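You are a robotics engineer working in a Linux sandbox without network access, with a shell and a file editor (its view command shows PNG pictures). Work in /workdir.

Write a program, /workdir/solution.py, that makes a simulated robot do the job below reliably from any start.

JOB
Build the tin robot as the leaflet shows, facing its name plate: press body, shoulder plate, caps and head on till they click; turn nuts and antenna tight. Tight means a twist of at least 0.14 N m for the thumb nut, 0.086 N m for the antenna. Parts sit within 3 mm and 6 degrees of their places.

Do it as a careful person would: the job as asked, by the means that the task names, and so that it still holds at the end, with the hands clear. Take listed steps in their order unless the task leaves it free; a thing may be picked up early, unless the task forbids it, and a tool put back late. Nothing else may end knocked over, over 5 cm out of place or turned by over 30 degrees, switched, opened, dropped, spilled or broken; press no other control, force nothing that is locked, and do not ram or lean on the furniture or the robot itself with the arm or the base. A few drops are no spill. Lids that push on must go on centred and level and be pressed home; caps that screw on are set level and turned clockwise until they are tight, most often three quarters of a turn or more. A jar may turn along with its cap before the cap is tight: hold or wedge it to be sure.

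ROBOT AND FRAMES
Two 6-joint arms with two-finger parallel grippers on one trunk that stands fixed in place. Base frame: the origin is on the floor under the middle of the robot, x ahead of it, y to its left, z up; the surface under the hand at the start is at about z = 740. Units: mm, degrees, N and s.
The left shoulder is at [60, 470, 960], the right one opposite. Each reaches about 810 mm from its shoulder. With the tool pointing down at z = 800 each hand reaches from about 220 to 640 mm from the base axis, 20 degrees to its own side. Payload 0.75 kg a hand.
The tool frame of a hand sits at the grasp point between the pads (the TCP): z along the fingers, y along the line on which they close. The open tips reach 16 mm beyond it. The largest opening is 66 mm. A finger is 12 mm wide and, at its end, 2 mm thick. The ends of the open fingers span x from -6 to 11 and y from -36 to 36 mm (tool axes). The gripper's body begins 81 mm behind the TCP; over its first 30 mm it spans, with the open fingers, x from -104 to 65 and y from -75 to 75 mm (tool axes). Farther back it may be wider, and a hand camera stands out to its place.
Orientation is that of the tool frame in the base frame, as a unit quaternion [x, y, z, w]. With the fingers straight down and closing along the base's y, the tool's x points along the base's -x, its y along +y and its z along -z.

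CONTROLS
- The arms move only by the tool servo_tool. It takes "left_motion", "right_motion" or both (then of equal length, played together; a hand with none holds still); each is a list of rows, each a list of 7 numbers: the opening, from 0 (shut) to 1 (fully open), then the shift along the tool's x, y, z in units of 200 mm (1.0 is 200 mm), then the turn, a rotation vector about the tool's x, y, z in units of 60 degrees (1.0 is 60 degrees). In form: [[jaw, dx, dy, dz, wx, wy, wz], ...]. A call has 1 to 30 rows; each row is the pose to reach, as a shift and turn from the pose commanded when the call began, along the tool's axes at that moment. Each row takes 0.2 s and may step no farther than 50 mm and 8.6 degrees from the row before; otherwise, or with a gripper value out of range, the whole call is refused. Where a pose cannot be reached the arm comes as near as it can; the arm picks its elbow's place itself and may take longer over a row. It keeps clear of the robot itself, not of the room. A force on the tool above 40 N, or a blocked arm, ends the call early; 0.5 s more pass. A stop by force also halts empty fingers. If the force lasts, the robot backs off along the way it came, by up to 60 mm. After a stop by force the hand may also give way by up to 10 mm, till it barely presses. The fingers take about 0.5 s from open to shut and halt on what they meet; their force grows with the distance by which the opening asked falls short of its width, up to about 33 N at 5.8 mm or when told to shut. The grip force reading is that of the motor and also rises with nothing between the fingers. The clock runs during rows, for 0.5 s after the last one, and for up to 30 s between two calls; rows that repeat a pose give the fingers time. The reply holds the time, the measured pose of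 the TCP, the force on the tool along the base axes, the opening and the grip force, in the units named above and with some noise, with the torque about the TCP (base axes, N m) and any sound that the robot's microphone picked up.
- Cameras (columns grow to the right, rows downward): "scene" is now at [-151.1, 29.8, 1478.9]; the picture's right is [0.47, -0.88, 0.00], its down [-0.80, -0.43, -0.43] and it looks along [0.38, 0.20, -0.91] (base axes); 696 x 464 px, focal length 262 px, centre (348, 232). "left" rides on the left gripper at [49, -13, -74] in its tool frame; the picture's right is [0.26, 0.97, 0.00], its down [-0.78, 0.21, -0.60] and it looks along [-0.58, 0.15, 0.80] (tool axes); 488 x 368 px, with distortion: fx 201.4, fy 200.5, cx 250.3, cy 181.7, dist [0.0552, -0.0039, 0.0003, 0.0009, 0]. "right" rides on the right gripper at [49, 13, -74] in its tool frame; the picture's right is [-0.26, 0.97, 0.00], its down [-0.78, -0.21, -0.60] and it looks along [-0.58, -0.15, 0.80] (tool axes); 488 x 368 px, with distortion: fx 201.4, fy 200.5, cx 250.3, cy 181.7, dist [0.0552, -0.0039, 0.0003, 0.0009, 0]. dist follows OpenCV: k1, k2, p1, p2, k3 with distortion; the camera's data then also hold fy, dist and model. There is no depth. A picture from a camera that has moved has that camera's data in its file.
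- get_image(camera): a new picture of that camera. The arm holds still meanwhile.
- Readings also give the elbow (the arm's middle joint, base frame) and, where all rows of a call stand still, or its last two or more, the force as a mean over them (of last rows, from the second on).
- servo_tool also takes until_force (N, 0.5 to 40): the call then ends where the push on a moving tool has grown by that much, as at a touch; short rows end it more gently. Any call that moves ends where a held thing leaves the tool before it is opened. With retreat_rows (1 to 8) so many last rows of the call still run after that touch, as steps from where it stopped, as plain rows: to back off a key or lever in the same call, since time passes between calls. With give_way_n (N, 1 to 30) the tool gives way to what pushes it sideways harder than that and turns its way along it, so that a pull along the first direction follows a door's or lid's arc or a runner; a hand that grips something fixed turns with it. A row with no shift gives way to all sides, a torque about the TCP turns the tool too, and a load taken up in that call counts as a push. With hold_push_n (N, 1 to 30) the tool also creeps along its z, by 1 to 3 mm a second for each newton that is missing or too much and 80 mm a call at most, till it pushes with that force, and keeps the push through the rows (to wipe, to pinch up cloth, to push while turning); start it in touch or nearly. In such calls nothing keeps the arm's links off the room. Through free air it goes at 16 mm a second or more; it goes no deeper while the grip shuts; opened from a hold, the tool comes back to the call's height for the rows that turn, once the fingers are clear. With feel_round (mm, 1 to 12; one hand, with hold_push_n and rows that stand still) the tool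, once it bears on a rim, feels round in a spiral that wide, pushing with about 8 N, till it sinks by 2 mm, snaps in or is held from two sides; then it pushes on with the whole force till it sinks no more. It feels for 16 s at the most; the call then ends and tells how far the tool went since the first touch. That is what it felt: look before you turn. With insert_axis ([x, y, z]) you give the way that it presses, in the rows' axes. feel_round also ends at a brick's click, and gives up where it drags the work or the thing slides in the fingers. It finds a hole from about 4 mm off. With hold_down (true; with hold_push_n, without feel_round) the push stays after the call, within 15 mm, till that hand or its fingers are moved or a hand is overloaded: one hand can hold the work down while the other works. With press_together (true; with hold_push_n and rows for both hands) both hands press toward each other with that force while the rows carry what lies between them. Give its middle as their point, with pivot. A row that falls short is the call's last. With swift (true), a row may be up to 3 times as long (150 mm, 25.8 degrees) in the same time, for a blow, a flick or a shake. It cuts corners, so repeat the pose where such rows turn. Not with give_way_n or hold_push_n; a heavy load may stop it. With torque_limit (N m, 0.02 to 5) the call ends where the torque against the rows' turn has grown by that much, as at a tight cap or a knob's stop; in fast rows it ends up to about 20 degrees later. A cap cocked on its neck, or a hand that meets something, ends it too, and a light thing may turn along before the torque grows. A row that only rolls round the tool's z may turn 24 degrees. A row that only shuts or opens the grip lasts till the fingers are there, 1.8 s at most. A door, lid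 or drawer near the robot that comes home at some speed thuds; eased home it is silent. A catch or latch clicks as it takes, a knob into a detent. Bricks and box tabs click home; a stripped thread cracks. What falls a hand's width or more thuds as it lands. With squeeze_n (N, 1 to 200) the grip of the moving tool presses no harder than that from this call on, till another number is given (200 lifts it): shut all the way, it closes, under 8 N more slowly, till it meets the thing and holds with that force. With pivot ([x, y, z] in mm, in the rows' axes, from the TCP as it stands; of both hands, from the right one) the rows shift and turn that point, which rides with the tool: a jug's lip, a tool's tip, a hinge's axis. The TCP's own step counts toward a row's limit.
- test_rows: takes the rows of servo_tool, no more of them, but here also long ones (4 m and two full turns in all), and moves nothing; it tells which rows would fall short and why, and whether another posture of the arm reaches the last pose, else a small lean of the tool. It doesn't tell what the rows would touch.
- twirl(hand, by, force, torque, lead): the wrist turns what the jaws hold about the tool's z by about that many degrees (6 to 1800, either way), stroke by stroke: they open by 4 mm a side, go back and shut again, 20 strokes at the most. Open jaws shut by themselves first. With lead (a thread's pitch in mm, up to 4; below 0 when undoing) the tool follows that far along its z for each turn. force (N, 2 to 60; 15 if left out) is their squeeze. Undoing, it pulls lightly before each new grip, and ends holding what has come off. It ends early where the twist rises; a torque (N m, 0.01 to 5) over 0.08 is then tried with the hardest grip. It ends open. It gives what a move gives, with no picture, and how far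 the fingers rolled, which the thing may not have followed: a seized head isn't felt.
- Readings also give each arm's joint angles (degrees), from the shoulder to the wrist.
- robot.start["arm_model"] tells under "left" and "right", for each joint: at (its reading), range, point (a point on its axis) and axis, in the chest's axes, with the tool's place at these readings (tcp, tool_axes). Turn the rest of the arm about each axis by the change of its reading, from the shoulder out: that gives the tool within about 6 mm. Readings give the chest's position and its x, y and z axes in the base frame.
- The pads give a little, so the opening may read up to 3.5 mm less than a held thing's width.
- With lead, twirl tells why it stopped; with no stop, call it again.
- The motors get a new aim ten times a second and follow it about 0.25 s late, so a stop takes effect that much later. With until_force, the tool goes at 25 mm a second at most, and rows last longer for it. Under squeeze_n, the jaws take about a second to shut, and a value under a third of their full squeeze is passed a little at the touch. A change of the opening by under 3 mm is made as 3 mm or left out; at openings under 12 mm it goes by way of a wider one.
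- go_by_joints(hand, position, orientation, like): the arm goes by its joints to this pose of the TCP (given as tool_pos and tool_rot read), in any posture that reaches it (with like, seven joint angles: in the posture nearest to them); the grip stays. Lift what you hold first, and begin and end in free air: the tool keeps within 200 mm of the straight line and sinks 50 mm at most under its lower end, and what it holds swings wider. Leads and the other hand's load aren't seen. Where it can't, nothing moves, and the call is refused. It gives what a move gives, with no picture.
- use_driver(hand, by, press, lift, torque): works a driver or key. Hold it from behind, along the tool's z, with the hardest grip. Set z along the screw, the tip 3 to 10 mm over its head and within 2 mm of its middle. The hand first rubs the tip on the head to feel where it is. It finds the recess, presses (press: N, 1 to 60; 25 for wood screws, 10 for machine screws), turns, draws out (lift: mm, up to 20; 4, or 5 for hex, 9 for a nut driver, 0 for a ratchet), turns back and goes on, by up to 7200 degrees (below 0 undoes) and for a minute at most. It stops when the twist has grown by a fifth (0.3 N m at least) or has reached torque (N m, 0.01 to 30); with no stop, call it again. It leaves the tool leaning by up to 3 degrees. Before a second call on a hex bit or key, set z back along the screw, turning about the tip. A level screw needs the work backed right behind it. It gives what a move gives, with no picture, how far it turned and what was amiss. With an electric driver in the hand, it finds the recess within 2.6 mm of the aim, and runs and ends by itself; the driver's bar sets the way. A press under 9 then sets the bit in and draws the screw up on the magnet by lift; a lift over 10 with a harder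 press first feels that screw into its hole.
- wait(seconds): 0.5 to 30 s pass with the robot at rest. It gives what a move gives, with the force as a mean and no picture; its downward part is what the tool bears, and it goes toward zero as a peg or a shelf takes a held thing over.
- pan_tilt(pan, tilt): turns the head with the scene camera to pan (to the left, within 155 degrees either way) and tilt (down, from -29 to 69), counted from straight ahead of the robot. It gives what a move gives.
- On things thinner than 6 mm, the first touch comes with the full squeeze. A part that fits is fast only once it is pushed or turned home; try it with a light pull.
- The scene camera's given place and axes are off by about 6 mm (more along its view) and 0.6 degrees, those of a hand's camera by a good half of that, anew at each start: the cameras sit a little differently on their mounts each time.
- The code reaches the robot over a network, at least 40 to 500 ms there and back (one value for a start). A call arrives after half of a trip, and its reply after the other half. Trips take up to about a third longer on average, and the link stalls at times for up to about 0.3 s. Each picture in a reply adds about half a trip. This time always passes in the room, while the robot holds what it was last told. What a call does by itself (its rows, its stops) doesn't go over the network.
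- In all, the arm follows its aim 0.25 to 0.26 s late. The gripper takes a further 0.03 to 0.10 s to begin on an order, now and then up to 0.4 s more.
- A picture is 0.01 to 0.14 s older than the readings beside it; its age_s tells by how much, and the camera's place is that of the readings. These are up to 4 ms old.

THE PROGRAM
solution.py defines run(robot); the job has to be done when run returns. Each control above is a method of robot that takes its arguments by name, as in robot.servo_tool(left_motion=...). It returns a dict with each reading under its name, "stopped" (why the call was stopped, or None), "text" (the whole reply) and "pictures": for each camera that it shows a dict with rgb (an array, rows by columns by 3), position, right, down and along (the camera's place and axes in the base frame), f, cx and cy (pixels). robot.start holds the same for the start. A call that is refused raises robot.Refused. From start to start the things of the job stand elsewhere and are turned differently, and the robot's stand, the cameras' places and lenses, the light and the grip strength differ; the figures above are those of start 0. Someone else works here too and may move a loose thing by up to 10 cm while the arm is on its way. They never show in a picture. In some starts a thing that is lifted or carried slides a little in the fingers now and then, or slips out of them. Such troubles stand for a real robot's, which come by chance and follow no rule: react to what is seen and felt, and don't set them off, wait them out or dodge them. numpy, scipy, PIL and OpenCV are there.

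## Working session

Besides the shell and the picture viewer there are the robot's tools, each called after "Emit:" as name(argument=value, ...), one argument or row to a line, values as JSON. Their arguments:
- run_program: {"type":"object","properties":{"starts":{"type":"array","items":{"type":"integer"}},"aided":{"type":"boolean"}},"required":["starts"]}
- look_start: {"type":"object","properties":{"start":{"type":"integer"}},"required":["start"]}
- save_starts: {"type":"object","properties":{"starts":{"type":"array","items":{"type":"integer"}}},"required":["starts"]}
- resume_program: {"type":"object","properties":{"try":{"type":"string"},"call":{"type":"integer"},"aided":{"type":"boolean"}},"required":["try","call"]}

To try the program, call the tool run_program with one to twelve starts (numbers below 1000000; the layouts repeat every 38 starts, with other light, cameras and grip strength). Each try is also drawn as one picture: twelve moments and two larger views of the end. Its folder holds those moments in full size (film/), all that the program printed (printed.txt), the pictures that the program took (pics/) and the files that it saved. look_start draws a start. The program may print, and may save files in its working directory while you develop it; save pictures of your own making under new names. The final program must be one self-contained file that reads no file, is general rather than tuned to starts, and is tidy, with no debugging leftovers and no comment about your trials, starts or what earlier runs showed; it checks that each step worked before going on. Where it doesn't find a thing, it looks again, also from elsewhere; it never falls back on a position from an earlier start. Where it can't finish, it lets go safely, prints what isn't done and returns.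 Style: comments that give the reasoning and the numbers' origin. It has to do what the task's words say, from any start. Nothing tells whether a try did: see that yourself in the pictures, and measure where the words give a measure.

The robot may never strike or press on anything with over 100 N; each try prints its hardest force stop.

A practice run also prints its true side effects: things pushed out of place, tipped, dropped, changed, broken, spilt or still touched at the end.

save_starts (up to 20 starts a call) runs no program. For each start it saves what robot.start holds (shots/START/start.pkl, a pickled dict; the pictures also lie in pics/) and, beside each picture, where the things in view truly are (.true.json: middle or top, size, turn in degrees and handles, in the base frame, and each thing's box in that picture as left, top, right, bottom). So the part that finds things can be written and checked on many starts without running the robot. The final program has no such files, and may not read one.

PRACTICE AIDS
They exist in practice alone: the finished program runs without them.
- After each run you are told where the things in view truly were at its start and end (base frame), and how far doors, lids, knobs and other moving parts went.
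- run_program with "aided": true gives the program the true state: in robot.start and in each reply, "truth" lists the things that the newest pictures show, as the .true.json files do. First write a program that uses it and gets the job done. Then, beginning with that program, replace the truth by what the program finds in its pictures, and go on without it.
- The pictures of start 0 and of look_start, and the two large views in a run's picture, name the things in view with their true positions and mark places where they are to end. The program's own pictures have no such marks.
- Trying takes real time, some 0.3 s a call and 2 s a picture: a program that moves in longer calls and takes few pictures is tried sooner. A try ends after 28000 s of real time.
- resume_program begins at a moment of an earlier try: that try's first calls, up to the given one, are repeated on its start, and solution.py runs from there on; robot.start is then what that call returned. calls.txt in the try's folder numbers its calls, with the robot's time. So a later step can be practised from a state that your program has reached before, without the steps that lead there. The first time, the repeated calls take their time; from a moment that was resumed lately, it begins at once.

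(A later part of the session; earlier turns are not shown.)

Emit:
run_program(
  starts=[4186,4187,4188,4189,4190,4191,4192,4196,4198,4199,4200,4202],
  aided=true,
)

```text
start 4186: the program ran to its end; ended at 152 s after 71 calls; force stops 0; side effects: none; picture: runs/061_start4186/film.png
truly, at the start (base frame, mm): robot stand middle [497.0, 39.0, 790.0], turned -14.0 degrees; robot foot middle [288.0, 76.0, 748.0], turned -140.0 degrees; robot leg middle [481.0, -138.0, 763.0], turned 105.0 degrees; robot foot middle [400.0, 242.0, 748.0], turned -11.0 degrees; robot leg middle [545.0, 145.0, 763.0], turned 8.0 degrees; hip plate middle [317.0, 176.0, 745.0], turned -2.0 degrees; spring motor middle [354.0, 379.0, 757.0], turned 75.0 degrees; chest panel middle [506.0, 322.0, 761.0], turned -91.0 degrees; winding key middle [505.0, 248.0, 763.0], turned -91.0 degrees; robot arm middle [445.0, -400.0, 748.0], turned 38.0 degrees; robot arm middle [306.0, -426.0, 748.0], turned 85.0 degrees; neck ring middle [280.0, -259.0, 745.0], turned -38.0 degrees; crown disc middle [334.0, -250.0, 745.0], turned -85.0 degrees; thumb nut middle [359.0, 317.0, 747.0], turned 159.0 degrees; thumb nut middle [285.0, -80.0, 747.0], turned -19.0 degrees; robot body middle [686.0, 312.0, 768.0], turned 159.0 degrees
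truly, at the end (base frame, mm): robot stand middle [497.0, 39.0, 790.0], turned -14.0 degrees; robot leg middle [481.0, -138.0, 763.0], turned 105.0 degrees; robot arm middle [445.0, -400.0, 748.0], turned 38.0 degrees; robot arm middle [306.0, -426.0, 748.0], turned 85.0 degrees; crown disc middle [334.0, -250.0, 745.0], turned -85.0 degrees; robot body middle [686.0, 312.0, 768.0], turned 159.0 degrees; shoulder plate middle [347.0, -167.0, 758.0], turned -174.0 degrees; robot head middle [493.0, -217.0, 761.0], turned 85.0 degrees; antenna middle [604.0, -79.0, 747.0], turned -79.0 degrees; robot leaflet middle [778.0, 12.0, 873.0], turned -94.0 degrees

start 4187: the program ran to its end; ended at 108 s after 50 calls; force stops 0; side effects: none; picture: runs/061_start4187/film.png
truly, at the start (base frame, mm): robot stand middle [494.0, 29.0, 790.0], turned -95.0 degrees; robot foot middle [645.0, 115.0, 748.0], turned -168.0 degrees; robot leg middle [591.0, 556.0, 763.0], turned 84.0 degrees; robot foot middle [475.0, 275.0, 748.0], turned 143.0 degrees; robot leg middle [306.0, 232.0, 763.0], turned -13.0 degrees; hip plate middle [377.0, 465.0, 745.0], turned 167.0 degrees; spring motor middle [415.0, 152.0, 757.0], turned 80.0 degrees; chest panel middle [646.0, 368.0, 761.0], turned -97.0 degrees; winding key middle [638.0, 295.0, 763.0], turned -97.0 degrees; robot arm middle [618.0, -103.0, 748.0], turned 89.0 degrees; robot arm middle [539.0, -407.0, 748.0], turned 145.0 degrees; neck ring middle [332.0, 22.0, 745.0], turned 103.0 degrees; crown disc middle [499.0, -124.0, 745.0], turned -106.0 degrees; thumb nut middle [625.0, 37.0, 747.0], turned 141.0 degrees; thumb nut middle [502.0, 147.0, 747.0], turned 96.0 degrees; robot body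 middle [510.0, 410.0, 768.0], turned 3.0 degrees
truly, at the end (base frame, mm): robot stand middle [494.0, 29.0, 790.0], turned -95.0 degrees; robot foot middle [645.0, 115.0, 748.0], turned -168.0 degrees; robot arm middle [618.0, -103.0, 748.0], turned 89.0 degrees; robot arm middle [539.0, -407.0, 748.0], turned 145.0 degrees; crown disc middle [499.0, -124.0, 745.0], turned -106.0 degrees; thumb nut middle [625.0, 37.0, 747.0], turned 141.0 degrees; shoulder plate middle [407.0, -139.0, 758.0], turned -81.0 degrees; shoulder cap middle [596.0, -287.0, 747.0], turned 35.0 degrees; robot head middle [641.0, -32.0, 761.0], turned 17.0 degrees; antenna middle [519.0, -197.0, 747.0], turned 12.0 degrees; robot leaflet middle [829.0, -3.0, 873.0], turned -97.0 degrees

start 4188: the program ran to its end; ended at 109 s after 61 calls; force stops 0; side effects: none; picture: runs/061_start4188/film.png
truly, at the start (base frame, mm): robot stand middle [440.0, 47.0, 790.0], turned -178.0 degrees; robot foot middle [280.0, 247.0, 748.0], turned 2.0 degrees; robot leg middle [675.0, 343.0, 763.0], turned -72.0 degrees; robot foot middle [303.0, 498.0, 748.0], turned -178.0 degrees; robot leg middle [492.0, 156.0, 763.0], turned -93.0 degrees; hip plate middle [442.0, 355.0, 745.0], turned -169.0 degrees; spring motor middle [363.0, 233.0, 757.0], turned -15.0 degrees; chest panel middle [546.0, 376.0, 761.0], turned -93.0 degrees; winding key middle [543.0, 302.0, 763.0], turned -93.0 degrees; robot arm middle [426.0, -418.0, 748.0], turned -87.0 degrees; robot arm middle [344.0, -331.0, 748.0], turned 44.0 degrees; neck ring middle [306.0, 98.0, 745.0], turned -3.0 degrees; crown disc middle [418.0, -113.0, 745.0], turned -37.0 degrees; thumb nut middle [725.0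, 387.0, 747.0], turned -173.0 degrees; thumb nut middle [598.0, 20.0, 747.0], turned 55.0 degrees; robot body middle [514.0, 499.0, 768.0], turned 151.0 degrees
truly, at the end (base frame, mm): robot stand middle [440.0, 47.0, 790.0], turned -178.0 degrees; robot foot middle [303.0, 498.0, 748.0], turned -178.0 degrees; hip plate middle [442.0, 355.0, 745.0], turned -169.0 degrees; winding key middle [543.0, 302.0, 763.0], turned -93.0 degrees; robot arm middle [426.0, -418.0, 748.0], turned -87.0 degrees; robot arm middle [344.0, -331.0, 748.0], turned 44.0 degrees; thumb nut middle [725.0, 387.0, 747.0], turned -173.0 degrees; robot body middle [514.0, 499.0, 768.0], turned 151.0 degrees; shoulder plate middle [298.0, -73.0, 758.0], turned -58.0 degrees; robot head middle [576.0, -196.0, 761.0], turned -153.0 degrees; slotted parts holder middle [545.0, 336.0, 753.0], turned -93.0 degrees

start 4189: the program ran to its end; ended at 90 s after 63 calls; force stops 0; side effects: none; picture: runs/061_start4189/film.png
truly, at the start (base frame, mm): robot stand middle [424.0, 59.0, 790.0], turned -26.0 degrees; robot foot middle [448.0, -127.0, 748.0], turned -110.0 degrees; robot leg middle [475.0, 170.0, 763.0], turned 157.0 degrees; robot foot middle [273.0, 198.0, 748.0], turned -159.0 degrees; robot leg middle [420.0, 205.0, 763.0], turned -11.0 degrees; hip plate middle [386.0, 477.0, 745.0], turned 142.0 degrees; spring motor middle [617.0, 343.0, 757.0], turned 35.0 degrees; chest panel middle [548.0, 307.0, 761.0], turned -88.0 degrees; winding key middle [550.0, 233.0, 763.0], turned -88.0 degrees; robot arm middle [431.0, -278.0, 748.0], turned 126.0 degrees; robot arm middle [281.0, -264.0, 748.0], turned -134.0 degrees; neck ring middle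 [295.0, -419.0, 745.0], turned -125.0 degrees; crown disc middle [514.0, -333.0, 745.0], turned 144.0 degrees; thumb nut middle [597.0, -129.0, 747.0], turned 155.0 degrees; thumb nut middle [482.0, 429.0, 747.0], turned 103.0 degrees; robot body middle [436.0, 315.0, 768.0], turned 24.0 degrees
truly, at the end (base frame, mm): robot stand middle [424.0, 59.0, 790.0], turned -26.0 degrees; robot foot middle [448.0, -127.0, 748.0], turned -110.0 degrees; robot leg middle [475.0, 170.0, 763.0], turned 157.0 degrees; robot foot middle [273.0, 198.0, 748.0], turned -159.0 degrees; robot leg middle [420.0, 205.0, 763.0], turned -11.0 degrees; spring motor middle [617.0, 343.0, 757.0], turned 35.0 degrees; chest panel middle [548.0, 307.0, 761.0], turned -88.0 degrees; winding key middle [550.0, 233.0, 763.0], turned -88.0 degrees; robot arm middle [431.0, -278.0, 748.0], turned 126.0 degrees; crown disc middle [514.0, -333.0, 745.0], turned 144.0 degrees; thumb nut middle [597.0, -129.0, 747.0], turned 155.0 degrees; thumb nut middle [482.0, 429.0, 747.0], turned 103.0 degrees; robot body middle [436.0, 315.0, 768.0], turned 24.0 degrees; shoulder plate middle [317.0, -138.0, 758.0], turned -122.0 degrees; shoulder cap middle [471.0, -184.0, 747.0], turned 8.0 degrees; shoulder cap middle [456.0, -386.0, 747.0], turned -114.0 degrees

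start 4190: the program ran to its end; ended at 101 s after 66 calls; force stops 0; side effects: none; picture: runs/061_start4190/film.png
truly, at the start (base frame, mm): robot stand middle [459.0, -52.0, 790.0], turned -91.0 degrees; robot foot middle [268.0, -74.0, 748.0], turned -170.0 degrees; robot leg middle [341.0, -223.0, 763.0], turned -147.0 degrees; robot foot middle [341.0, -29.0, 748.0], turned -137.0 degrees; robot leg middle [278.0, 341.0, 763.0], turned -67.0 degrees; hip plate middle [372.0, 140.0, 745.0], turned 125.0 degrees; spring motor middle [326.0, 414.0, 757.0], turned -7.0 degrees; chest panel middle [575.0, 269.0, 761.0], turned -97.0 degrees; winding key middle [566.0, 196.0, 763.0], turned -97.0 degrees; robot arm middle [567.0, -251.0, 748.0], turned -105.0 degrees; robot arm middle [425.0, -550.0, 748.0], turned -52.0 degrees; neck ring middle [498.0, 112.0, 745.0], turned -174.0 degrees; crown disc middle [571.0, -170.0, 745.0], turned -11.0 degrees; thumb nut middle [639.0, 374.0, 747.0], turned -89.0 degrees; thumb nut middle [342.0, 272.0, 747.0], turned 68.0 degrees; robot body middle [444.0, 275.0, 768.0], turned -140.0 degrees
truly, at the end (base frame, mm): robot stand middle [459.0, -52.0, 790.0], turned -91.0 degrees; robot foot middle [341.0, -29.0, 748.0], turned -137.0 degrees; hip plate middle [372.0, 140.0, 745.0], turned 125.0 degrees; chest panel middle [575.0, 269.0, 761.0], turned -97.0 degrees; winding key middle [566.0, 196.0, 763.0], turned -97.0 degrees; robot arm middle [567.0, -251.0, 748.0], turned -105.0 degrees; robot arm middle [425.0, -550.0, 748.0], turned -52.0 degrees; neck ring middle [498.0, 112.0, 745.0], turned -174.0 degrees; crown disc middle [571.0, -170.0, 745.0], turned -11.0 degrees;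 thumb nut middle [639.0, 374.0, 747.0], turned -89.0 degrees; robot body middle [444.0, 275.0, 768.0], turned -140.0 degrees; shoulder plate middle [439.0, -406.0, 758.0], turned -175.0 degrees; robot head middle [273.0, -405.0, 761.0], turned 67.0 degrees; antenna middle [391.0, -327.0, 747.0], turned 160.0 degrees; slotted parts holder middle [570.0, 229.0, 753.0], turned -97.0 degrees

start 4191: the program ran to its end; ended at 54 s after 33 calls; force stops 0; side effects: none; picture: runs/061_start4191/film.png
truly, at the start (base frame, mm): robot stand middle [514.0, 200.0, 790.0], turned -90.0 degrees; robot foot middle [384.0, 297.0, 748.0], turned 74.0 degrees; robot leg middle [411.0, 233.0, 763.0], turned 122.0 degrees; robot foot middle [355.0, 452.0, 748.0], turned 134.0 degrees; robot leg middle [309.0, 303.0, 763.0], turned -78.0 degrees; hip plate middle [475.0, 398.0, 745.0], turned -58.0 degrees; spring motor middle [602.0, 591.0, 757.0], turned 166.0 degrees; chest panel middle [591.0, 460.0, 761.0], turned -75.0 degrees; winding key middle [610.0, 389.0, 763.0], turned -75.0 degrees; robot arm middle [448.0, -81.0, 748.0], turned -54.0 degrees; robot arm middle [325.0, -236.0, 748.0], turned 12.0 degrees; neck ring middle [551.0, -39.0, 745.0], turned -140.0 degrees; crown disc middle [435.0, -249.0, 745.0], turned 138.0 degrees; thumb nut middle [626.0, 251.0, 747.0], turned -170.0 degrees; thumb nut middle [638.0, 187.0, 747.0], turned -12.0 degrees; robot body middle [474.0, 602.0, 768.0], turned -135.0 degrees
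truly, at the end (base frame, mm): spring motor middle [602.0, 591.0, 757.0], turned 166.0 degrees; robot arm middle [448.0, -81.0, 748.0], turned -54.0 degrees; robot arm middle [325.0, -236.0, 748.0], turned 12.0 degrees; neck ring middle [551.0, -39.0, 745.0], turned -140.0 degrees; crown disc middle [435.0, -249.0, 745.0], turned 138.0 degrees; robot body middle [474.0, 602.0, 768.0], turned -135.0 degrees; antenna middle [493.0, 59.0, 747.0], turned 34.0 degrees; robot leaflet middle [779.0, 334.0, 873.0], turned -90.0 degrees

start 4192: the program ran to its end; ended at 83 s after 44 calls; force stops 0; side effects: none; picture: runs/061_start4192/film.png
truly, at the start (base frame, mm): robot stand middle [420.0, -56.0, 790.0], turned -54.0 degrees; robot foot middle [580.0, 170.0, 748.0], turned -20.0 degrees; robot leg middle [635.0, 473.0, 763.0], turned 151.0 degrees; robot foot middle [342.0, 334.0, 748.0], turned -8.0 degrees; robot leg middle [603.0, 69.0, 763.0], turned 25.0 degrees; hip plate middle [414.0, 322.0, 745.0], turned -82.0 degrees; spring motor middle [325.0, 459.0, 757.0], turned -171.0 degrees; chest panel middle [602.0, 336.0, 761.0], turned -81.0 degrees; winding key middle [614.0, 263.0, 763.0], turned -81.0 degrees; robot arm middle [611.0, -18.0, 748.0], turned -166.0 degrees; robot arm middle [681.0, -218.0, 748.0], turned 136.0 degrees; neck ring middle [509.0, -265.0, 745.0], turned -66.0 degrees; crown disc middle [505.0, 156.0, 745.0], turned 159.0 degrees; thumb nut middle [618.0, 575.0, 747.0], turned -48.0 degrees; thumb nut middle [511.0, 80.0, 747.0], turned 173.0 degrees; robot body middle [333.0, 555.0, 768.0], turned -151.0 degrees
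truly, at the end (base frame, mm): robot stand middle [420.0, -56.0, 790.0], turned -54.0 degrees; robot foot middle [580.0, 170.0, 748.0], turned -20.0 degrees; robot leg middle [635.0, 473.0, 763.0], turned 151.0 degrees; robot leg middle [603.0, 69.0, 763.0], turned 25.0 degrees; robot arm middle [611.0, -18.0, 748.0], turned -166.0 degrees; robot arm middle [681.0, -218.0, 748.0], turned 136.0 degrees; neck ring middle [509.0, -265.0, 745.0], turned -66.0 degrees; thumb nut middle [618.0, 575.0, 747.0], turned -48.0 degrees; thumb nut middle [511.0, 80.0, 747.0], turned 173.0 degrees; shoulder cap middle [578.0, -123.0, 747.0], turned 51.0 degrees; robot head middle [357.0, -200.0, 761.0], turned 137.0 degrees; antenna middle [560.0, -169.0, 747.0], turned -6.0 degrees; robot leaflet middle [768.0, 223.0, 873.0], turned -89.0 degrees

start 4196: the program ran to its end; ended at 72 s after 38 calls; force stops 0; side effects: none; picture: runs/061_start4196/film.png
truly, at the start (base frame, mm): robot stand middle [514.0, 8.0, 790.0], turned 4.0 degrees; robot foot middle [584.0, 195.0, 748.0], turned 165.0 degrees; robot leg middle [479.0, -92.0, 763.0], turned -62.0 degrees; robot foot middle [414.0, 238.0, 748.0], turned 107.0 degrees; robot leg middle [571.0, 373.0, 763.0], turned 167.0 degrees; hip plate middle [379.0, 333.0, 745.0], turned 101.0 degrees; spring motor middle [705.0, 397.0, 757.0], turned 93.0 degrees; chest panel middle [494.0, 261.0, 761.0], turned -92.0 degrees; winding key middle [492.0, 187.0, 763.0], turned -92.0 degrees; robot arm middle [295.0, -68.0, 748.0], turned -14.0 degrees; robot arm middle [385.0, -224.0, 748.0], turned 94.0 degrees; neck ring middle [398.0, -141.0, 745.0], turned -95.0 degrees; crown disc middle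 [303.0, 42.0, 745.0], turned -143.0 degrees; thumb nut middle [310.0, 133.0, 747.0], turned -85.0 degrees; thumb nut middle [257.0, 257.0, 747.0], turned -103.0 degrees; robot body middle [452.0, 438.0, 768.0], turned 14.0 degrees
truly, at the end (base frame, mm): robot stand middle [514.0, 8.0, 790.0], turned 4.0 degrees; robot leg middle [479.0, -92.0, 763.0], turned -62.0 degrees; spring motor middle [705.0, 397.0, 757.0], turned 93.0 degrees; robot arm middle [385.0, -224.0, 748.0], turned 94.0 degrees; neck ring middle [398.0, -141.0, 745.0], turned -95.0 degrees; shoulder plate middle [396.0, -24.0, 758.0], turned 95.0 degrees; shoulder cap middle [544.0, -91.0, 747.0], turned 65.0 degrees; robot head middle [463.0, -361.0, 761.0], turned 11.0 degrees; antenna middle [550.0, -257.0, 747.0], turned -27.0 degrees; robot leaflet middle [762.0, 128.0, 873.0], turned -82.0 degrees

start 4198: the program ran to its end; ended at 70 s after 30 calls; force stops 0; side effects: none; picture: runs/061_start4198/film.png
truly, at the start (base frame, mm): robot stand middle [561.0, 66.0, 790.0], turned -83.0 degrees; robot foot middle [339.0, 163.0, 748.0], turned 14.0 degrees; robot leg middle [453.0, 372.0, 763.0], turned 165.0 degrees; robot foot middle [393.0, 393.0, 748.0], turned -156.0 degrees; robot leg middle [453.0, 230.0, 763.0], turned 172.0 degrees; hip plate middle [539.0, 425.0, 745.0], turned -144.0 degrees; spring motor middle [436.0, 69.0, 757.0], turned 96.0 degrees; chest panel middle [603.0, 296.0, 761.0], turned -91.0 degrees; winding key middle [603.0, 222.0, 763.0], turned -91.0 degrees; robot arm middle [507.0, -244.0, 748.0], turned 67.0 degrees; robot arm middle [392.0, -400.0, 748.0], turned 170.0 degrees; neck ring middle [603.0, -193.0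, 745.0], turned 179.0 degrees; crown disc middle [598.0, -353.0, 745.0], turned -173.0 degrees; thumb nut middle [404.0, 249.0, 747.0], turned -171.0 degrees; thumb nut middle [526.0, 286.0, 747.0], turned -38.0 degrees; robot body middle [461.0, -104.0, 768.0], turned -33.0 degrees
truly, at the end (base frame, mm): robot stand middle [561.0, 66.0, 790.0], turned -83.0 degrees; chest panel middle [603.0, 296.0, 761.0], turned -91.0 degrees; winding key middle [603.0, 222.0, 763.0], turned -91.0 degrees; robot arm middle [507.0, -244.0, 748.0], turned 67.0 degrees; robot arm middle [392.0, -400.0, 748.0], turned 170.0 degrees; neck ring middle [603.0, -193.0, 745.0], turned 179.0 degrees; crown disc middle [598.0, -353.0, 745.0], turned -173.0 degrees; robot body middle [461.0, -104.0, 768.0], turned -33.0 degrees; shoulder plate middle [356.0, -127.0, 758.0], turned 88.0 degrees; shoulder cap middle [544.0, -460.0, 747.0], turned 179.0 degrees; shoulder cap middle [405.0, -317.0, 747.0], turned 84.0 degrees; robot head middle [582.0, -110.0, 761.0], turned 44.0 degrees; antenna middle [713.0, -231.0, 747.0], turned -85.0 degrees; slotted parts holder middle [603.0, 256.0, 753.0], turned -91.0 degrees

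start 4199: the program ran to its end; ended at 93 s after 41 calls; force stops 0; side effects: none; picture: runs/061_start4199/film.png
truly, at the start (base frame, mm): robot stand middle [464.0, 100.0, 790.0], turned -90.0 degrees; robot foot middle [289.0, 192.0, 748.0], turned 59.0 degrees; robot leg middle [295.0, 547.0, 763.0], turned -142.0 degrees; robot foot middle [395.0, 236.0, 748.0], turned -149.0 degrees; robot leg middle [451.0, 384.0, 763.0], turned 87.0 degrees; hip plate middle [312.0, 351.0, 745.0], turned -58.0 degrees; spring motor middle [627.0, 468.0, 757.0], turned 79.0 degrees; chest panel middle [598.0, 313.0, 761.0], turned -94.0 degrees; winding key middle [593.0, 240.0, 763.0], turned -94.0 degrees; robot arm middle [631.0, -196.0, 748.0], turned 30.0 degrees; robot arm middle [420.0, -208.0, 748.0], turned 4.0 degrees; neck ring middle [527.0, -288.0, 745.0], turned 3.0 degrees; crown disc middle [321.0, -170.0, 745.0], turned 45.0 degrees; thumb nut middle [517.0, 401.0, 747.0], turned 121.0 degrees; thumb nut middle [512.0, 230.0, 747.0], turned -88.0 degrees; robot body middle [463.0, 529.0, 768.0], turned 102.0 degrees
truly, at the end (base frame, mm): robot stand middle [464.0, 100.0, 790.0], turned -90.0 degrees; robot leg middle [295.0, 547.0, 763.0], turned -142.0 degrees; robot leg middle [451.0, 384.0, 763.0], turned 87.0 degrees; spring motor middle [627.0, 468.0, 757.0], turned 79.0 degrees; robot arm middle [420.0, -208.0, 748.0], turned 4.0 degrees; neck ring middle [527.0, -288.0, 745.0], turned 3.0 degrees; robot body middle [463.0, 529.0, 768.0], turned 102.0 degrees; shoulder cap middle [381.0, -131.0, 747.0], turned -114.0 degrees; shoulder cap middle [453.0, -382.0, 747.0], turned -119.0 degrees; robot head middle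 [578.0, -13.0, 761.0], turned -144.0 degrees; antenna middle [597.0, 78.0, 747.0], turned 143.0 degrees

start 4200: the program ran to its end; ended at 137 s after 72 calls; force stops 0; side effects: none; picture: runs/061_start4200/film.png
truly, at the start (base frame, mm): robot stand middle [520.0, 102.0, 790.0], turned -174.0 degrees; robot foot middle [495.0, 226.0, 748.0], turned 100.0 degrees; robot leg middle [455.0, 345.0, 763.0], turned -71.0 degrees; robot foot middle [372.0, 328.0, 748.0], turned -116.0 degrees; robot leg middle [432.0, 192.0, 763.0], turned -77.0 degrees; hip plate middle [390.0, 630.0, 745.0], turned -157.0 degrees; spring motor middle [349.0, 243.0, 757.0], turned 78.0 degrees; chest panel middle [560.0, 387.0, 761.0], turned -90.0 degrees; winding key middle [560.0, 313.0, 763.0], turned -90.0 degrees; robot arm middle [533.0, -177.0, 748.0], turned -61.0 degrees; robot arm middle [388.0, -244.0, 748.0], turned 171.0 degrees; neck ring middle [460.0, -73.0, 745.0], turned 103.0 degrees; crown disc middle [314.0, 102.0, 745.0], turned 48.0 degrees; thumb nut middle [427.0, 235.0, 747.0], turned 111.0 degrees; thumb nut middle [273.0, 324.0, 747.0], turned 11.0 degrees; robot body middle [317.0, 438.0, 768.0], turned 9.0 degrees
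truly, at the end (base frame, mm): robot stand middle [520.0, 102.0, 790.0], turned -174.0 degrees; robot foot middle [495.0, 226.0, 748.0], turned 100.0 degrees; robot leg middle [455.0, 345.0, 763.0], turned -71.0 degrees; robot foot middle [372.0, 328.0, 748.0], turned -116.0 degrees; robot leg middle [432.0, 192.0, 763.0], turned -77.0 degrees; hip plate middle [390.0, 630.0, 745.0], turned -157.0 degrees; spring motor middle [349.0, 243.0, 757.0], turned 78.0 degrees; chest panel middle [560.0, 387.0, 761.0], turned -90.0 degrees; winding key middle [560.0, 313.0, 763.0], turned -90.0 degrees; robot arm middle [533.0, -177.0, 748.0], turned -61.0 degrees; robot arm middle [388.0, -244.0, 748.0], turned 171.0 degrees; neck ring middle [460.0, -73.0, 745.0], turned 103.0 degrees; crown disc middle [314.0, 102.0, 745.0], turned 48.0 degrees; thumb nut middle [273.0, 324.0, 747.0], turned 11.0 degrees; robot body middle [317.0, 438.0, 768.0], turned 9.0 degrees; shoulder plate middle [355.0, -7.0, 758.0], turned 176.0 degrees

start 4202: the program ran to its end; ended at 117 s after 64 calls; force stops 0; side effects: none; picture: runs/061_start4202/film.png
truly, at the start (base frame, mm): robot stand middle [471.0, 55.0, 790.0], turned -21.0 degrees; robot foot middle [328.0, 340.0, 748.0], turned -76.0 degrees; robot leg middle [603.0, 12.0, 763.0], turned 16.0 degrees; robot foot middle [329.0, 2.0, 748.0], turned -18.0 degrees; robot leg middle [483.0, 348.0, 763.0], turned 9.0 degrees; hip plate middle [429.0, 196.0, 745.0], turned 57.0 degrees; spring motor middle [331.0, 416.0, 757.0], turned -90.0 degrees; chest panel middle [550.0, 290.0, 761.0], turned -90.0 degrees; winding key middle [550.0, 216.0, 763.0], turned -90.0 degrees; robot arm middle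 [427.0, -409.0, 748.0], turned -169.0 degrees; robot arm middle [398.0, -282.0, 748.0], turned 62.0 degrees; neck ring middle [519.0, -402.0, 745.0], turned 126.0 degrees; crown disc middle [301.0, -242.0, 745.0], turned -175.0 degrees; thumb nut middle [523.0, -69.0, 747.0], turned -57.0 degrees; thumb nut middle [565.0, -121.0, 747.0], turned 80.0 degrees; robot body middle [444.0, 449.0, 768.0], turned 8.0 degrees
truly, at the end (base frame, mm): robot stand middle [471.0, 55.0, 790.0], turned -21.0 degrees; robot foot middle [328.0, 340.0, 748.0], turned -76.0 degrees; robot leg middle [603.0, 12.0, 763.0], turned 16.0 degrees; hip plate middle [429.0, 196.0, 745.0], turned 57.0 degrees; chest panel middle [550.0, 290.0, 761.0], turned -90.0 degrees; winding key middle [550.0, 216.0, 763.0], turned -90.0 degrees; robot arm middle [427.0, -409.0, 748.0], turned -169.0 degrees; robot arm middle [398.0, -282.0, 748.0], turned 62.0 degrees; thumb nut middle [523.0, -69.0, 747.0], turned -57.0 degrees; thumb nut middle [565.0, -121.0, 747.0], turned 80.0 degrees; shoulder plate middle [390.0, -107.0, 758.0], turned 8.0 degrees; antenna middle [557.0, -261.0, 747.0], turned 40.0 degrees; robot leaflet middle [768.0, -36.0, 873.0], turned -86.0 degrees; slotted parts holder middle [550.0, 250.0, 753.0], turned -90.0 degrees
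```

Emit:
run_program(
  starts=[4203,4204,4205,4206,4207,4208,4209,4210,4211,4212,4213,4215],
  aided=true,
)

```text
start 4203: the program ran to its end; ended at 64 s after 36 calls; force stops 0; side effects: none; picture: runs/062_start4203/film.png
truly, at the start (base frame, mm): robot stand middle [342.0, 64.0, 790.0], turned -101.0 degrees; robot foot middle [351.0, 484.0, 748.0], turned -158.0 degrees; robot leg middle [500.0, 12.0, 763.0], turned 171.0 degrees; robot foot middle [365.0, 259.0, 748.0], turned -180.0 degrees; robot leg middle [266.0, 409.0, 763.0], turned -63.0 degrees; hip plate middle [488.0, 80.0, 745.0], turned -175.0 degrees; spring motor middle [483.0, 240.0, 757.0], turned 176.0 degrees; chest panel middle [576.0, 359.0, 761.0], turned -91.0 degrees; winding key middle [574.0, 285.0, 763.0], turned -91.0 degrees; robot arm middle [384.0, -318.0, 748.0], turned 9.0 degrees; robot arm middle [495.0, -81.0, 748.0], turned 41.0 degrees; neck ring middle [485.0, 176.0, 745.0], turned -55.0 degrees; crown disc middle [293.0, -193.0, 745.0], turned -75.0 degrees; thumb nut middle [466.0, 554.0, 747.0], turned 58.0 degrees; thumb nut middle [416.0, 549.0, 747.0], turned -44.0 degrees; robot body middle [446.0, 419.0, 768.0], turned -40.0 degrees
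truly, at the end (base frame, mm): robot stand middle [342.0, 64.0, 790.0], turned -101.0 degrees; robot foot middle [351.0, 484.0, 748.0], turned -158.0 degrees; robot leg middle [500.0, 12.0, 763.0], turned 171.0 degrees; robot foot middle [365.0, 259.0, 748.0], turned -180.0 degrees; hip plate middle [488.0, 80.0, 745.0], turned -175.0 degrees; spring motor middle [483.0, 240.0, 757.0], turned 176.0 degrees; winding key middle [574.0, 285.0, 763.0], turned -91.0 degrees; robot arm middle [495.0, -81.0, 748.0], turned 41.0 degrees; neck ring middle [485.0, 176.0, 745.0], turned -55.0 degrees; thumb nut middle [466.0, 554.0, 747.0], turned 58.0 degrees; thumb nut middle [416.0, 549.0, 747.0], turned -44.0 degrees; robot body middle [446.0, 419.0, 768.0], turned -40.0 degrees; shoulder plate middle [314.0, -92.0, 758.0], turned -21.0 degrees; shoulder cap middle [617.0, -244.0, 747.0], turned 71.0 degrees; antenna middle [574.0, -92.0, 747.0], turned -123.0 degrees; robot leaflet middle [741.0, 214.0, 873.0], turned -92.0 degrees

start 4204: the program ran to its end; ended at 215 s after 95 calls; force stops 0; side effects: none; picture: runs/062_start4204/film.png
truly, at the start (base frame, mm): robot stand middle [437.0, -43.0, 790.0], turned -85.0 degrees; robot foot middle [268.0, 236.0, 748.0], turned -90.0 degrees; robot leg middle [332.0, -172.0, 763.0], turned 94.0 degrees; robot foot middle [526.0, 82.0, 748.0], turned 139.0 degrees; robot leg middle [546.0, 303.0, 763.0], turned -180.0 degrees; hip plate middle [381.0, 482.0, 745.0], turned -68.0 degrees; spring motor middle [346.0, 180.0, 757.0], turned -159.0 degrees; chest panel middle [453.0, 261.0, 761.0], turned -74.0 degrees; winding key middle [473.0, 190.0, 763.0], turned -74.0 degrees; robot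 arm middle [350.0, -523.0, 748.0], turned 48.0 degrees; robot arm middle [478.0, -464.0, 748.0], turned -21.0 degrees; neck ring middle [555.0, -346.0, 745.0], turned 11.0 degrees; crown disc middle [281.0, 108.0, 745.0], turned -150.0 degrees; thumb nut middle [420.0, 112.0, 747.0], turned -142.0 degrees; thumb nut middle [537.0, 16.0, 747.0], turned -174.0 degrees; robot body middle [345.0, 314.0, 768.0], turned 17.0 degrees
truly, at the end (base frame, mm): robot stand middle [437.0, -43.0, 790.0], turned -85.0 degrees; robot foot middle [268.0, 236.0, 748.0], turned -90.0 degrees; robot leg middle [332.0, -172.0, 763.0], turned 94.0 degrees; robot foot middle [526.0, 82.0, 748.0], turned 139.0 degrees; robot leg middle [546.0, 303.0, 763.0], turned -180.0 degrees; hip plate middle [381.0, 482.0, 745.0], turned -68.0 degrees; spring motor middle [346.0, 180.0, 757.0], turned -159.0 degrees; chest panel middle [453.0, 261.0, 761.0], turned -74.0 degrees; winding key middle [473.0, 190.0, 763.0], turned -74.0 degrees; crown disc middle [281.0, 108.0, 745.0], turned -150.0 degrees; thumb nut middle [420.0, 112.0, 747.0], turned -142.0 degrees; thumb nut middle [537.0, 16.0, 747.0], turned -174.0 degrees; robot body middle [345.0, 314.0, 768.0], turned 17.0 degrees; shoulder plate middle [402.0, -239.0, 758.0], turned -9.0 degrees; shoulder cap middle [211.0, -201.0, 747.0], turned 42.0 degrees; robot head middle [321.0, -382.0, 761.0], turned -9.0 degrees

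start 4205: the program ran to its end; ended at 48 s after 27 calls; force stops 0; side effects: none; picture: runs/062_start4205/film.png
truly, at the start (base frame, mm): robot stand middle [414.0, -50.0, 790.0], turned -90.0 degrees; robot foot middle [597.0, 232.0, 748.0], turned 99.0 degrees; robot leg middle [301.0, 195.0, 763.0], turned 65.0 degrees; robot foot middle [253.0, -86.0, 748.0], turned -35.0 degrees; robot leg middle [528.0, -100.0, 763.0], turned 54.0 degrees; hip plate middle [303.0, 80.0, 745.0], turned 95.0 degrees; spring motor middle [218.0, 347.0, 757.0], turned -78.0 degrees; chest panel middle [491.0, 260.0, 761.0], turned -85.0 degrees; winding key middle [498.0, 186.0, 763.0], turned -85.0 degrees; robot arm middle [537.0, -279.0, 748.0], turned -2.0 degrees; robot arm middle [362.0, -575.0, 748.0], turned 33.0 degrees; neck ring middle [324.0, -88.0, 745.0], turned 65.0 degrees; crown disc middle [435.0, -282.0, 745.0], turned 175.0 degrees; thumb nut middle [421.0, 149.0, 747.0], turned -126.0 degrees; thumb nut middle [493.0, -175.0, 747.0], turned -146.0 degrees; robot body middle [400.0, 297.0, 768.0], turned -177.0 degrees
truly, at the end (base frame, mm): robot stand middle [414.0, -50.0, 790.0], turned -90.0 degrees; robot foot middle [597.0, 232.0, 748.0], turned 99.0 degrees; robot leg middle [528.0, -100.0, 763.0], turned 54.0 degrees; winding key middle [498.0, 186.0, 763.0], turned -85.0 degrees; robot arm middle [537.0, -279.0, 748.0], turned -2.0 degrees; robot arm middle [362.0, -575.0, 748.0], turned 33.0 degrees; crown disc middle [435.0, -282.0, 745.0], turned 175.0 degrees; thumb nut middle [493.0, -175.0, 747.0], turned -146.0 degrees; shoulder plate middle [318.0, -216.0, 758.0], turned 153.0 degrees; shoulder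 cap middle [379.0, -365.0, 747.0], turned 126.0 degrees; shoulder cap middle [478.0, -496.0, 747.0], turned -180.0 degrees; robot head middle [503.0, -385.0, 761.0], turned -101.0 degrees; slotted parts holder middle [495.0, 220.0, 753.0], turned -85.0 degrees; robot leaflet middle [712.0, -118.0, 873.0], turned -89.0 degrees

start 4206: the program ran to its end; ended at 148 s after 83 calls; force stops 0; side effects: none; picture: runs/062_start4206/film.png
truly, at the start (base frame, mm): robot stand middle [557.0, -1.0, 790.0], turned 179.0 degrees; robot foot middle [333.0, 426.0, 748.0], turned 93.0 degrees; robot leg middle [510.0, 106.0, 763.0], turned -115.0 degrees; robot foot middle [430.0, 214.0, 748.0], turned 114.0 degrees; robot leg middle [586.0, 134.0, 763.0], turned -2.0 degrees; hip plate middle [331.0, 344.0, 745.0], turned 129.0 degrees; spring motor middle [335.0, 518.0, 757.0], turned -29.0 degrees; chest panel middle [600.0, 340.0, 761.0], turned -90.0 degrees; winding key middle [600.0, 266.0, 763.0], turned -90.0 degrees; robot arm middle [468.0, -301.0, 748.0], turned 122.0 degrees; robot arm middle [401.0, -139.0, 748.0], turned -149.0 degrees; neck ring middle [421.0, -41.0, 745.0], turned 166.0 degrees; crown disc middle [636.0, -198.0, 745.0], turned 69.0 degrees; thumb nut middle [728.0, 410.0, 747.0], turned -124.0 degrees; thumb nut middle [432.0, 304.0, 747.0], turned -157.0 degrees; robot body middle [549.0, 494.0, 768.0], turned 65.0 degrees
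truly, at the end (base frame, mm): spring motor middle [335.0, 518.0, 757.0], turned -29.0 degrees; thumb nut middle [728.0, 410.0, 747.0], turned -124.0 degrees; robot body middle [549.0, 494.0, 768.0], turned 65.0 degrees; robot head middle [639.0, -289.0, 761.0], turned -36.0 degrees

start 4207: the program ran to its end; ended at 74 s after 43 calls; force stops 0; side effects: none; picture: runs/062_start4207/film.png
truly, at the start (base frame, mm): robot stand middle [349.0, 154.0, 790.0], turned -140.0 degrees; robot foot middle [315.0, 352.0, 748.0], turned 64.0 degrees; robot leg middle [444.0, -86.0, 763.0], turned 45.0 degrees; robot foot middle [483.0, 522.0, 748.0], turned -66.0 degrees; robot leg middle [561.0, 85.0, 763.0], turned 130.0 degrees; hip plate middle [326.0, 444.0, 745.0], turned -143.0 degrees; spring motor middle [475.0, 187.0, 757.0], turned 28.0 degrees; chest panel middle [572.0, 406.0, 761.0], turned -92.0 degrees; winding key middle [570.0, 332.0, 763.0], turned -92.0 degrees; robot arm middle [341.0, -311.0, 748.0], turned 4.0 degrees; robot arm middle [548.0, -344.0, 748.0], turned 165.0 degrees; neck ring middle [334.0, -17.0, 745.0], turned -88.0 degrees; crown disc middle [516.0, -21.0, 745.0], turned -117.0 degrees; thumb nut middle [552.0, 258.0, 747.0], turned -73.0 degrees; thumb nut middle [346.0, 572.0, 747.0], turned -8.0 degrees; robot body middle [414.0, 318.0, 768.0], turned 80.0 degrees
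truly, at the end (base frame, mm): robot foot middle [483.0, 522.0, 748.0], turned -66.0 degrees; hip plate middle [326.0, 444.0, 745.0], turned -143.0 degrees; robot arm middle [341.0, -311.0, 748.0], turned 4.0 degrees; robot arm middle [548.0, -344.0, 748.0], turned 165.0 degrees; thumb nut middle [346.0, 572.0, 747.0], turned -8.0 degrees; shoulder plate middle [328.0, -134.0, 758.0], turned 91.0 degrees; shoulder cap middle [523.0, -218.0, 747.0], turned -126.0 degrees; shoulder cap middle [549.0, -114.0, 747.0], turned -56.0 degrees; robot head middle [676.0, -151.0, 761.0], turned -64.0 degrees

start 4208: the program ran to its end; ended at 80 s after 53 calls; force stops 0; side effects: none; picture: runs/062_start4208/film.png
truly, at the start (base frame, mm): robot stand middle [483.0, 19.0, 790.0], turned 127.0 degrees; robot foot middle [319.0, 183.0, 748.0], turned -113.0 degrees; robot leg middle [601.0, 358.0, 763.0], turned 167.0 degrees; robot foot middle [328.0, -17.0, 748.0], turned -111.0 degrees; robot leg middle [631.0, 269.0, 763.0], turned 83.0 degrees; hip plate middle [365.0, 382.0, 745.0], turned 25.0 degrees; spring motor middle [320.0, 65.0, 757.0], turned -69.0 degrees; chest panel middle [542.0, 270.0, 761.0], turned -95.0 degrees; winding key middle [535.0, 196.0, 763.0], turned -95.0 degrees; robot arm middle [569.0, -278.0, 748.0], turned 133.0 degrees; robot arm middle [371.0, -336.0, 748.0], turned -53.0 degrees; neck ring middle [497.0, -172.0, 745.0], turned 71.0 degrees; crown disc middle [597.0, -152.0, 745.0], turned -69.0 degrees; thumb nut middle [681.0, 166.0, 747.0], turned -51.0 degrees; thumb nut middle [701.0, 429.0, 747.0], turned -137.0 degrees; robot body middle [412.0, 243.0, 768.0], turned 8.0 degrees
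truly, at the end (base frame, mm): robot stand middle [483.0, 19.0, 790.0], turned 127.0 degrees; robot leg middle [631.0, 269.0, 763.0], turned 83.0 degrees; robot arm middle [569.0, -278.0, 748.0], turned 133.0 degrees; robot arm middle [371.0, -336.0, 748.0], turned -53.0 degrees; crown disc middle [597.0, -152.0, 745.0], turned -69.0 degrees; thumb nut middle [701.0, 429.0, 747.0], turned -137.0 degrees; shoulder plate middle [388.0, -170.0, 758.0], turned -140.0 degrees; shoulder cap middle [690.0, -299.0, 747.0], turned 80.0 degrees; robot head middle [635.0, 83.0, 761.0], turned 13.0 degrees; antenna middle [561.0, -419.0, 747.0], turned 156.0 degrees

start 4209: the program ran to its end; ended at 61 s after 39 calls; force stops 0; side effects: none; picture: runs/062_start4209/film.png
truly, at the start (base frame, mm): robot stand middle [464.0, 150.0, 790.0], turned -90.0 degrees; robot foot middle [585.0, 175.0, 748.0], turned -171.0 degrees; robot leg middle [503.0, 18.0, 763.0], turned -114.0 degrees; robot foot middle [458.0, 504.0, 748.0], turned -52.0 degrees; robot leg middle [352.0, 353.0, 763.0], turned 122.0 degrees; hip plate middle [301.0, 537.0, 745.0], turned 123.0 degrees; spring motor middle [422.0, 385.0, 757.0], turned 95.0 degrees; chest panel middle [601.0, 459.0, 761.0], turned -119.0 degrees; winding key middle [565.0, 395.0, 763.0], turned -119.0 degrees; robot arm middle [362.0, 31.0, 748.0], turned -80.0 degrees; robot arm middle [312.0, -207.0, 748.0], turned 86.0 degrees; neck ring middle [380.0, 193.0, 745.0], turned 97.0 degrees; crown disc middle [286.0, -143.0, 745.0], turned -128.0 degrees; thumb nut middle [539.0, 253.0, 747.0], turned -119.0 degrees; thumb nut middle [255.0, 211.0, 747.0], turned -114.0 degrees; robot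 body middle [517.0, 615.0, 768.0], turned -152.0 degrees
truly, at the end (base frame, mm): robot stand middle [464.0, 150.0, 790.0], turned -90.0 degrees; robot foot middle [585.0, 175.0, 748.0], turned -171.0 degrees; robot leg middle [503.0, 18.0, 763.0], turned -114.0 degrees; robot foot middle [458.0, 504.0, 748.0], turned -52.0 degrees; robot leg middle [352.0, 353.0, 763.0], turned 122.0 degrees; spring motor middle [422.0, 385.0, 757.0], turned 95.0 degrees; chest panel middle [601.0, 459.0, 761.0], turned -119.0 degrees; winding key middle [565.0, 395.0, 763.0], turned -119.0 degrees; robot arm middle [362.0, 31.0, 748.0], turned -80.0 degrees; robot arm middle [312.0, -207.0, 748.0], turned 86.0 degrees; neck ring middle [380.0, 193.0, 745.0], turned 97.0 degrees; crown disc middle [286.0, -143.0, 745.0], turned -128.0 degrees; thumb nut middle [539.0, 253.0, 747.0], turned -119.0 degrees; robot body middle [517.0, 615.0, 768.0], turned -152.0 degrees; shoulder plate middle [413.0, -112.0, 758.0], turned 149.0 degrees; shoulder cap middle [517.0, -322.0, 747.0], turned -133.0 degrees

start 4210: the program ran to its end; ended at 222 s after 100 calls; force stops 0; side effects: none; picture: runs/062_start4210/film.png
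truly, at the start (base frame, mm): robot stand middle [553.0, 38.0, 790.0], turned 93.0 degrees; robot foot middle [399.0, 38.0, 748.0], turned 12.0 degrees; robot leg middle [512.0, 208.0, 763.0], turned -83.0 degrees; robot foot middle [321.0, 42.0, 748.0], turned 121.0 degrees; robot leg middle [367.0, 392.0, 763.0], turned 10.0 degrees; hip plate middle [587.0, 526.0, 745.0], turned -74.0 degrees; spring motor middle [572.0, 419.0, 757.0], turned -93.0 degrees; chest panel middle [595.0, 259.0, 761.0], turned -87.0 degrees; winding key middle [599.0, 186.0, 763.0], turned -87.0 degrees; robot arm middle [591.0, -259.0, 748.0], turned 1.0 degrees; robot arm middle [620.0, -416.0, 748.0], turned 12.0 degrees; neck ring middle [475.0, -123.0, 745.0], turned -140.0 degrees; crown disc middle [534.0, -124.0, 745.0], turned 20.0 degrees; thumb nut middle [542.0, 258.0, 747.0], turned -118.0 degrees; thumb nut middle [348.0, 244.0, 747.0], turned 13.0 degrees; robot body middle [471.0, 319.0, 768.0], turned 88.0 degrees
truly, at the end (base frame, mm): robot stand middle [553.0, 38.0, 790.0], turned 93.0 degrees; winding key middle [599.0, 186.0, 763.0], turned -87.0 degrees; robot arm middle [591.0, -259.0, 748.0], turned 1.0 degrees; robot arm middle [620.0, -416.0, 748.0], turned 12.0 degrees; neck ring middle [475.0, -123.0, 745.0], turned -140.0 degrees; crown disc middle [534.0, -124.0, 745.0], turned 20.0 degrees; shoulder plate middle [371.0, -409.0, 758.0], turned 89.0 degrees; shoulder cap middle [483.0, -336.0, 747.0], turned 52.0 degrees; shoulder cap middle [640.0, -304.0, 747.0], turned 92.0 degrees; slotted parts holder middle [597.0, 220.0, 753.0], turned -87.0 degrees; robot leaflet middle [769.0, 65.0, 873.0], turned -98.0 degrees

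start 4211: the program ran to its end; ended at 65 s after 37 calls; force stops 0; side effects: none; picture: runs/062_start4211/film.png
truly, at the start (base frame, mm): robot stand middle [474.0, 35.0, 790.0], turned -90.0 degrees; robot foot middle [383.0, 474.0, 748.0], turned 87.0 degrees; robot leg middle [373.0, 153.0, 763.0], turned 40.0 degrees; robot foot middle [592.0, 130.0, 748.0], turned -103.0 degrees; robot leg middle [521.0, 436.0, 763.0], turned -71.0 degrees; hip plate middle [308.0, 295.0, 745.0], turned -8.0 degrees; spring motor middle [388.0, 357.0, 757.0], turned -98.0 degrees; chest panel middle [587.0, 337.0, 761.0], turned -85.0 degrees; winding key middle [594.0, 264.0, 763.0], turned -85.0 degrees; robot arm middle [394.0, -212.0, 748.0], turned 96.0 degrees; robot arm middle [456.0, -318.0, 748.0], turned 43.0 degrees; neck ring middle [430.0, 202.0, 745.0], turned -153.0 degrees; crown disc middle [538.0, -190.0, 745.0], turned -27.0 degrees; thumb nut middle [572.0, -27.0, 747.0], turned -102.0 degrees; thumb nut middle [468.0, 142.0, 747.0], turned 138.0 degrees; robot body middle [351.0, 3.0, 768.0], turned -155.0 degrees
truly, at the end (base frame, mm): robot stand middle [474.0, 35.0, 790.0], turned -90.0 degrees; robot leg middle [521.0, 436.0, 763.0], turned -71.0 degrees; chest panel middle [587.0, 337.0, 761.0], turned -85.0 degrees; winding key middle [594.0, 264.0, 763.0], turned -85.0 degrees; robot arm middle [394.0, -212.0, 748.0], turned 96.0 degrees; robot arm middle [456.0, -318.0, 748.0], turned 43.0 degrees; crown disc middle [538.0, -190.0, 745.0], turned -27.0 degrees; thumb nut middle [572.0, -27.0, 747.0], turned -102.0 degrees; shoulder plate middle [368.0, -132.0, 758.0], turned 11.0 degrees; shoulder cap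 middle [369.0, -442.0, 747.0], turned -50.0 degrees; robot head middle [573.0, -278.0, 761.0], turned -24.0 degrees; slotted parts holder middle [591.0, 298.0, 753.0], turned -85.0 degrees; robot leaflet middle [754.0, 146.0, 873.0], turned -93.0 degrees

start 4212: the program ran to its end; ended at 82 s after 54 calls; force stops 0; side effects: none; picture: runs/062_start4212/film.png
truly, at the start (base frame, mm): robot stand middle [418.0, 217.0, 790.0], turned 179.0 degrees; robot foot middle [542.0, 83.0, 748.0], turned 66.0 degrees; robot leg middle [403.0, 373.0, 763.0], turned 2.0 degrees; robot foot middle [461.0, 361.0, 748.0], turned 38.0 degrees; robot leg middle [604.0, 302.0, 763.0], turned -13.0 degrees; hip plate middle [286.0, 295.0, 745.0], turned 130.0 degrees; spring motor middle [336.0, 470.0, 757.0], turned -13.0 degrees; chest panel middle [547.0, 334.0, 761.0], turned -99.0 degrees; winding key middle [535.0, 261.0, 763.0], turned -99.0 degrees; robot arm middle [351.0, 90.0, 748.0], turned 165.0 degrees; robot arm middle [321.0, -8.0, 748.0], turned 85.0 degrees; neck ring middle [561.0, 161.0, 745.0], turned 172.0 degrees; crown disc middle [407.0, -86.0, 745.0], turned -15.0 degrees; thumb nut middle [570.0, -46.0, 747.0], turned -120.0 degrees; thumb nut middle [467.0, 120.0, 747.0], turned -68.0 degrees; robot body middle [482.0, 472.0, 768.0], turned 80.0 degrees
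truly, at the end (base frame, mm): robot stand middle [418.0, 217.0, 790.0], turned 179.0 degrees; robot foot middle [542.0, 83.0, 748.0], turned 66.0 degrees; robot leg middle [403.0, 373.0, 763.0], turned 2.0 degrees; robot leg middle [604.0, 302.0, 763.0], turned -13.0 degrees; hip plate middle [286.0, 295.0, 745.0], turned 130.0 degrees; spring motor middle [336.0, 470.0, 757.0], turned -13.0 degrees; chest panel middle [547.0, 334.0, 761.0], turned -99.0 degrees; winding key middle [535.0, 261.0, 763.0], turned -99.0 degrees; robot arm middle [351.0, 90.0, 748.0], turned 165.0 degrees; robot arm middle [321.0, -8.0, 748.0], turned 85.0 degrees; neck ring middle [561.0, 161.0, 745.0], turned 172.0 degrees; crown disc middle [407.0, -86.0, 745.0], turned -15.0 degrees; thumb nut middle [570.0, -46.0, 747.0], turned -120.0 degrees; thumb nut middle [467.0, 120.0, 747.0], turned -68.0 degrees; robot body middle [482.0, 472.0, 768.0], turned 80.0 degrees; shoulder plate middle [562.0, -261.0, 758.0], turned 111.0 degrees

start 4213: the program ran to its end; ended at 57 s after 37 calls; force stops 0; side effects: none; picture: runs/062_start4213/film.png
truly, at the start (base frame, mm): robot stand middle [509.0, 145.0, 790.0], turned -4.0 degrees; robot foot middle [379.0, 315.0, 748.0], turned -50.0 degrees; robot leg middle [560.0, -3.0, 763.0], turned -44.0 degrees; robot foot middle [289.0, 184.0, 748.0], turned -62.0 degrees; robot leg middle [409.0, 55.0, 763.0], turned 31.0 degrees; hip plate middle [352.0, 444.0, 745.0], turned -115.0 degrees; spring motor middle [414.0, 560.0, 757.0], turned -50.0 degrees; chest panel middle [485.0, 440.0, 761.0], turned -101.0 degrees; winding key middle [470.0, 367.0, 763.0], turned -101.0 degrees; robot arm middle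 [392.0, -303.0, 748.0], turned 158.0 degrees; robot arm middle [278.0, -94.0, 748.0], turned 171.0 degrees; neck ring middle [451.0, 261.0, 745.0], turned 23.0 degrees; crown disc middle [287.0, 72.0, 745.0], turned 120.0 degrees; thumb nut middle [250.0, 369.0, 747.0], turned -1.0 degrees; thumb nut middle [312.0, -18.0, 747.0], turned 116.0 degrees; robot body middle [592.0, 530.0, 768.0], turned -42.0 degrees
truly, at the end (base frame, mm): robot stand middle [509.0, 145.0, 790.0], turned -4.0 degrees; robot leg middle [560.0, -3.0, 763.0], turned -44.0 degrees; robot leg middle [409.0, 55.0, 763.0], turned 31.0 degrees; robot arm middle [392.0, -303.0, 748.0], turned 158.0 degrees; robot arm middle [278.0, -94.0, 748.0], turned 171.0 degrees; neck ring middle [451.0, 261.0, 745.0], turned 23.0 degrees; thumb nut middle [312.0, -18.0, 747.0], turned 116.0 degrees; shoulder plate middle [392.0, -133.0, 758.0], turned -73.0 degrees; shoulder cap middle [339.0, 80.0, 747.0], turned 108.0 degrees; antenna middle [630.0, -267.0, 747.0], turned 25.0 degrees

start 4215: the program ran to its end; ended at 68 s after 39 calls; force stops 0; side effects: none; picture: runs/062_start4215/film.png
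truly, at the start (base frame, mm): robot stand middle [464.0, 150.0, 790.0], turned -90.0 degrees; robot foot middle [439.0, 296.0, 748.0], turned 33.0 degrees; robot leg middle [470.0, -54.0, 763.0], turned -127.0 degrees; robot foot middle [508.0, 569.0, 748.0], turned 73.0 degrees; robot leg middle [274.0, 422.0, 763.0], turned -110.0 degrees; hip plate middle [337.0, 300.0, 745.0], turned -88.0 degrees; spring motor middle [584.0, 433.0, 757.0], turned 102.0 degrees; chest panel middle [509.0, 482.0, 761.0], turned -91.0 degrees; winding key middle [507.0, 408.0, 763.0], turned -91.0 degrees; robot arm middle [256.0, -262.0, 748.0], turned 36.0 degrees; robot arm middle [420.0, -307.0, 748.0], turned -14.0 degrees; neck ring middle [337.0, 11.0, 745.0], turned -90.0 degrees; crown disc middle [589.0, 135.0, 745.0], turned 62.0 degrees; thumb nut middle [390.0, 42.0, 747.0], turned 77.0 degrees; thumb nut middle [655.0, 413.0, 747.0], turned -171.0 degrees; robot body middle [576.0, 259.0, 768.0], turned 40.0 degrees
truly, at the end (base frame, mm): robot stand middle [464.0, 150.0, 790.0], turned -90.0 degrees; robot leg middle [470.0, -54.0, 763.0], turned -127.0 degrees; robot arm middle [420.0, -307.0, 748.0], turned -14.0 degrees; neck ring middle [337.0, 11.0, 745.0], turned -90.0 degrees; crown disc middle [589.0, 135.0, 745.0], turned 62.0 degrees; thumb nut middle [390.0, 42.0, 747.0], turned 77.0 degrees; shoulder plate middle [299.0, -92.0, 758.0], turned -58.0 degrees; shoulder cap middle [491.0, 42.0, 747.0], turned 3.0 degrees; shoulder cap middle [431.0, 27.0, 747.0], turned 78.0 degrees; robot head middle [508.0, -124.0, 761.0], turned -20.0 degrees; antenna middle [498.0, -285.0, 747.0], turned 78.0 degrees
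```

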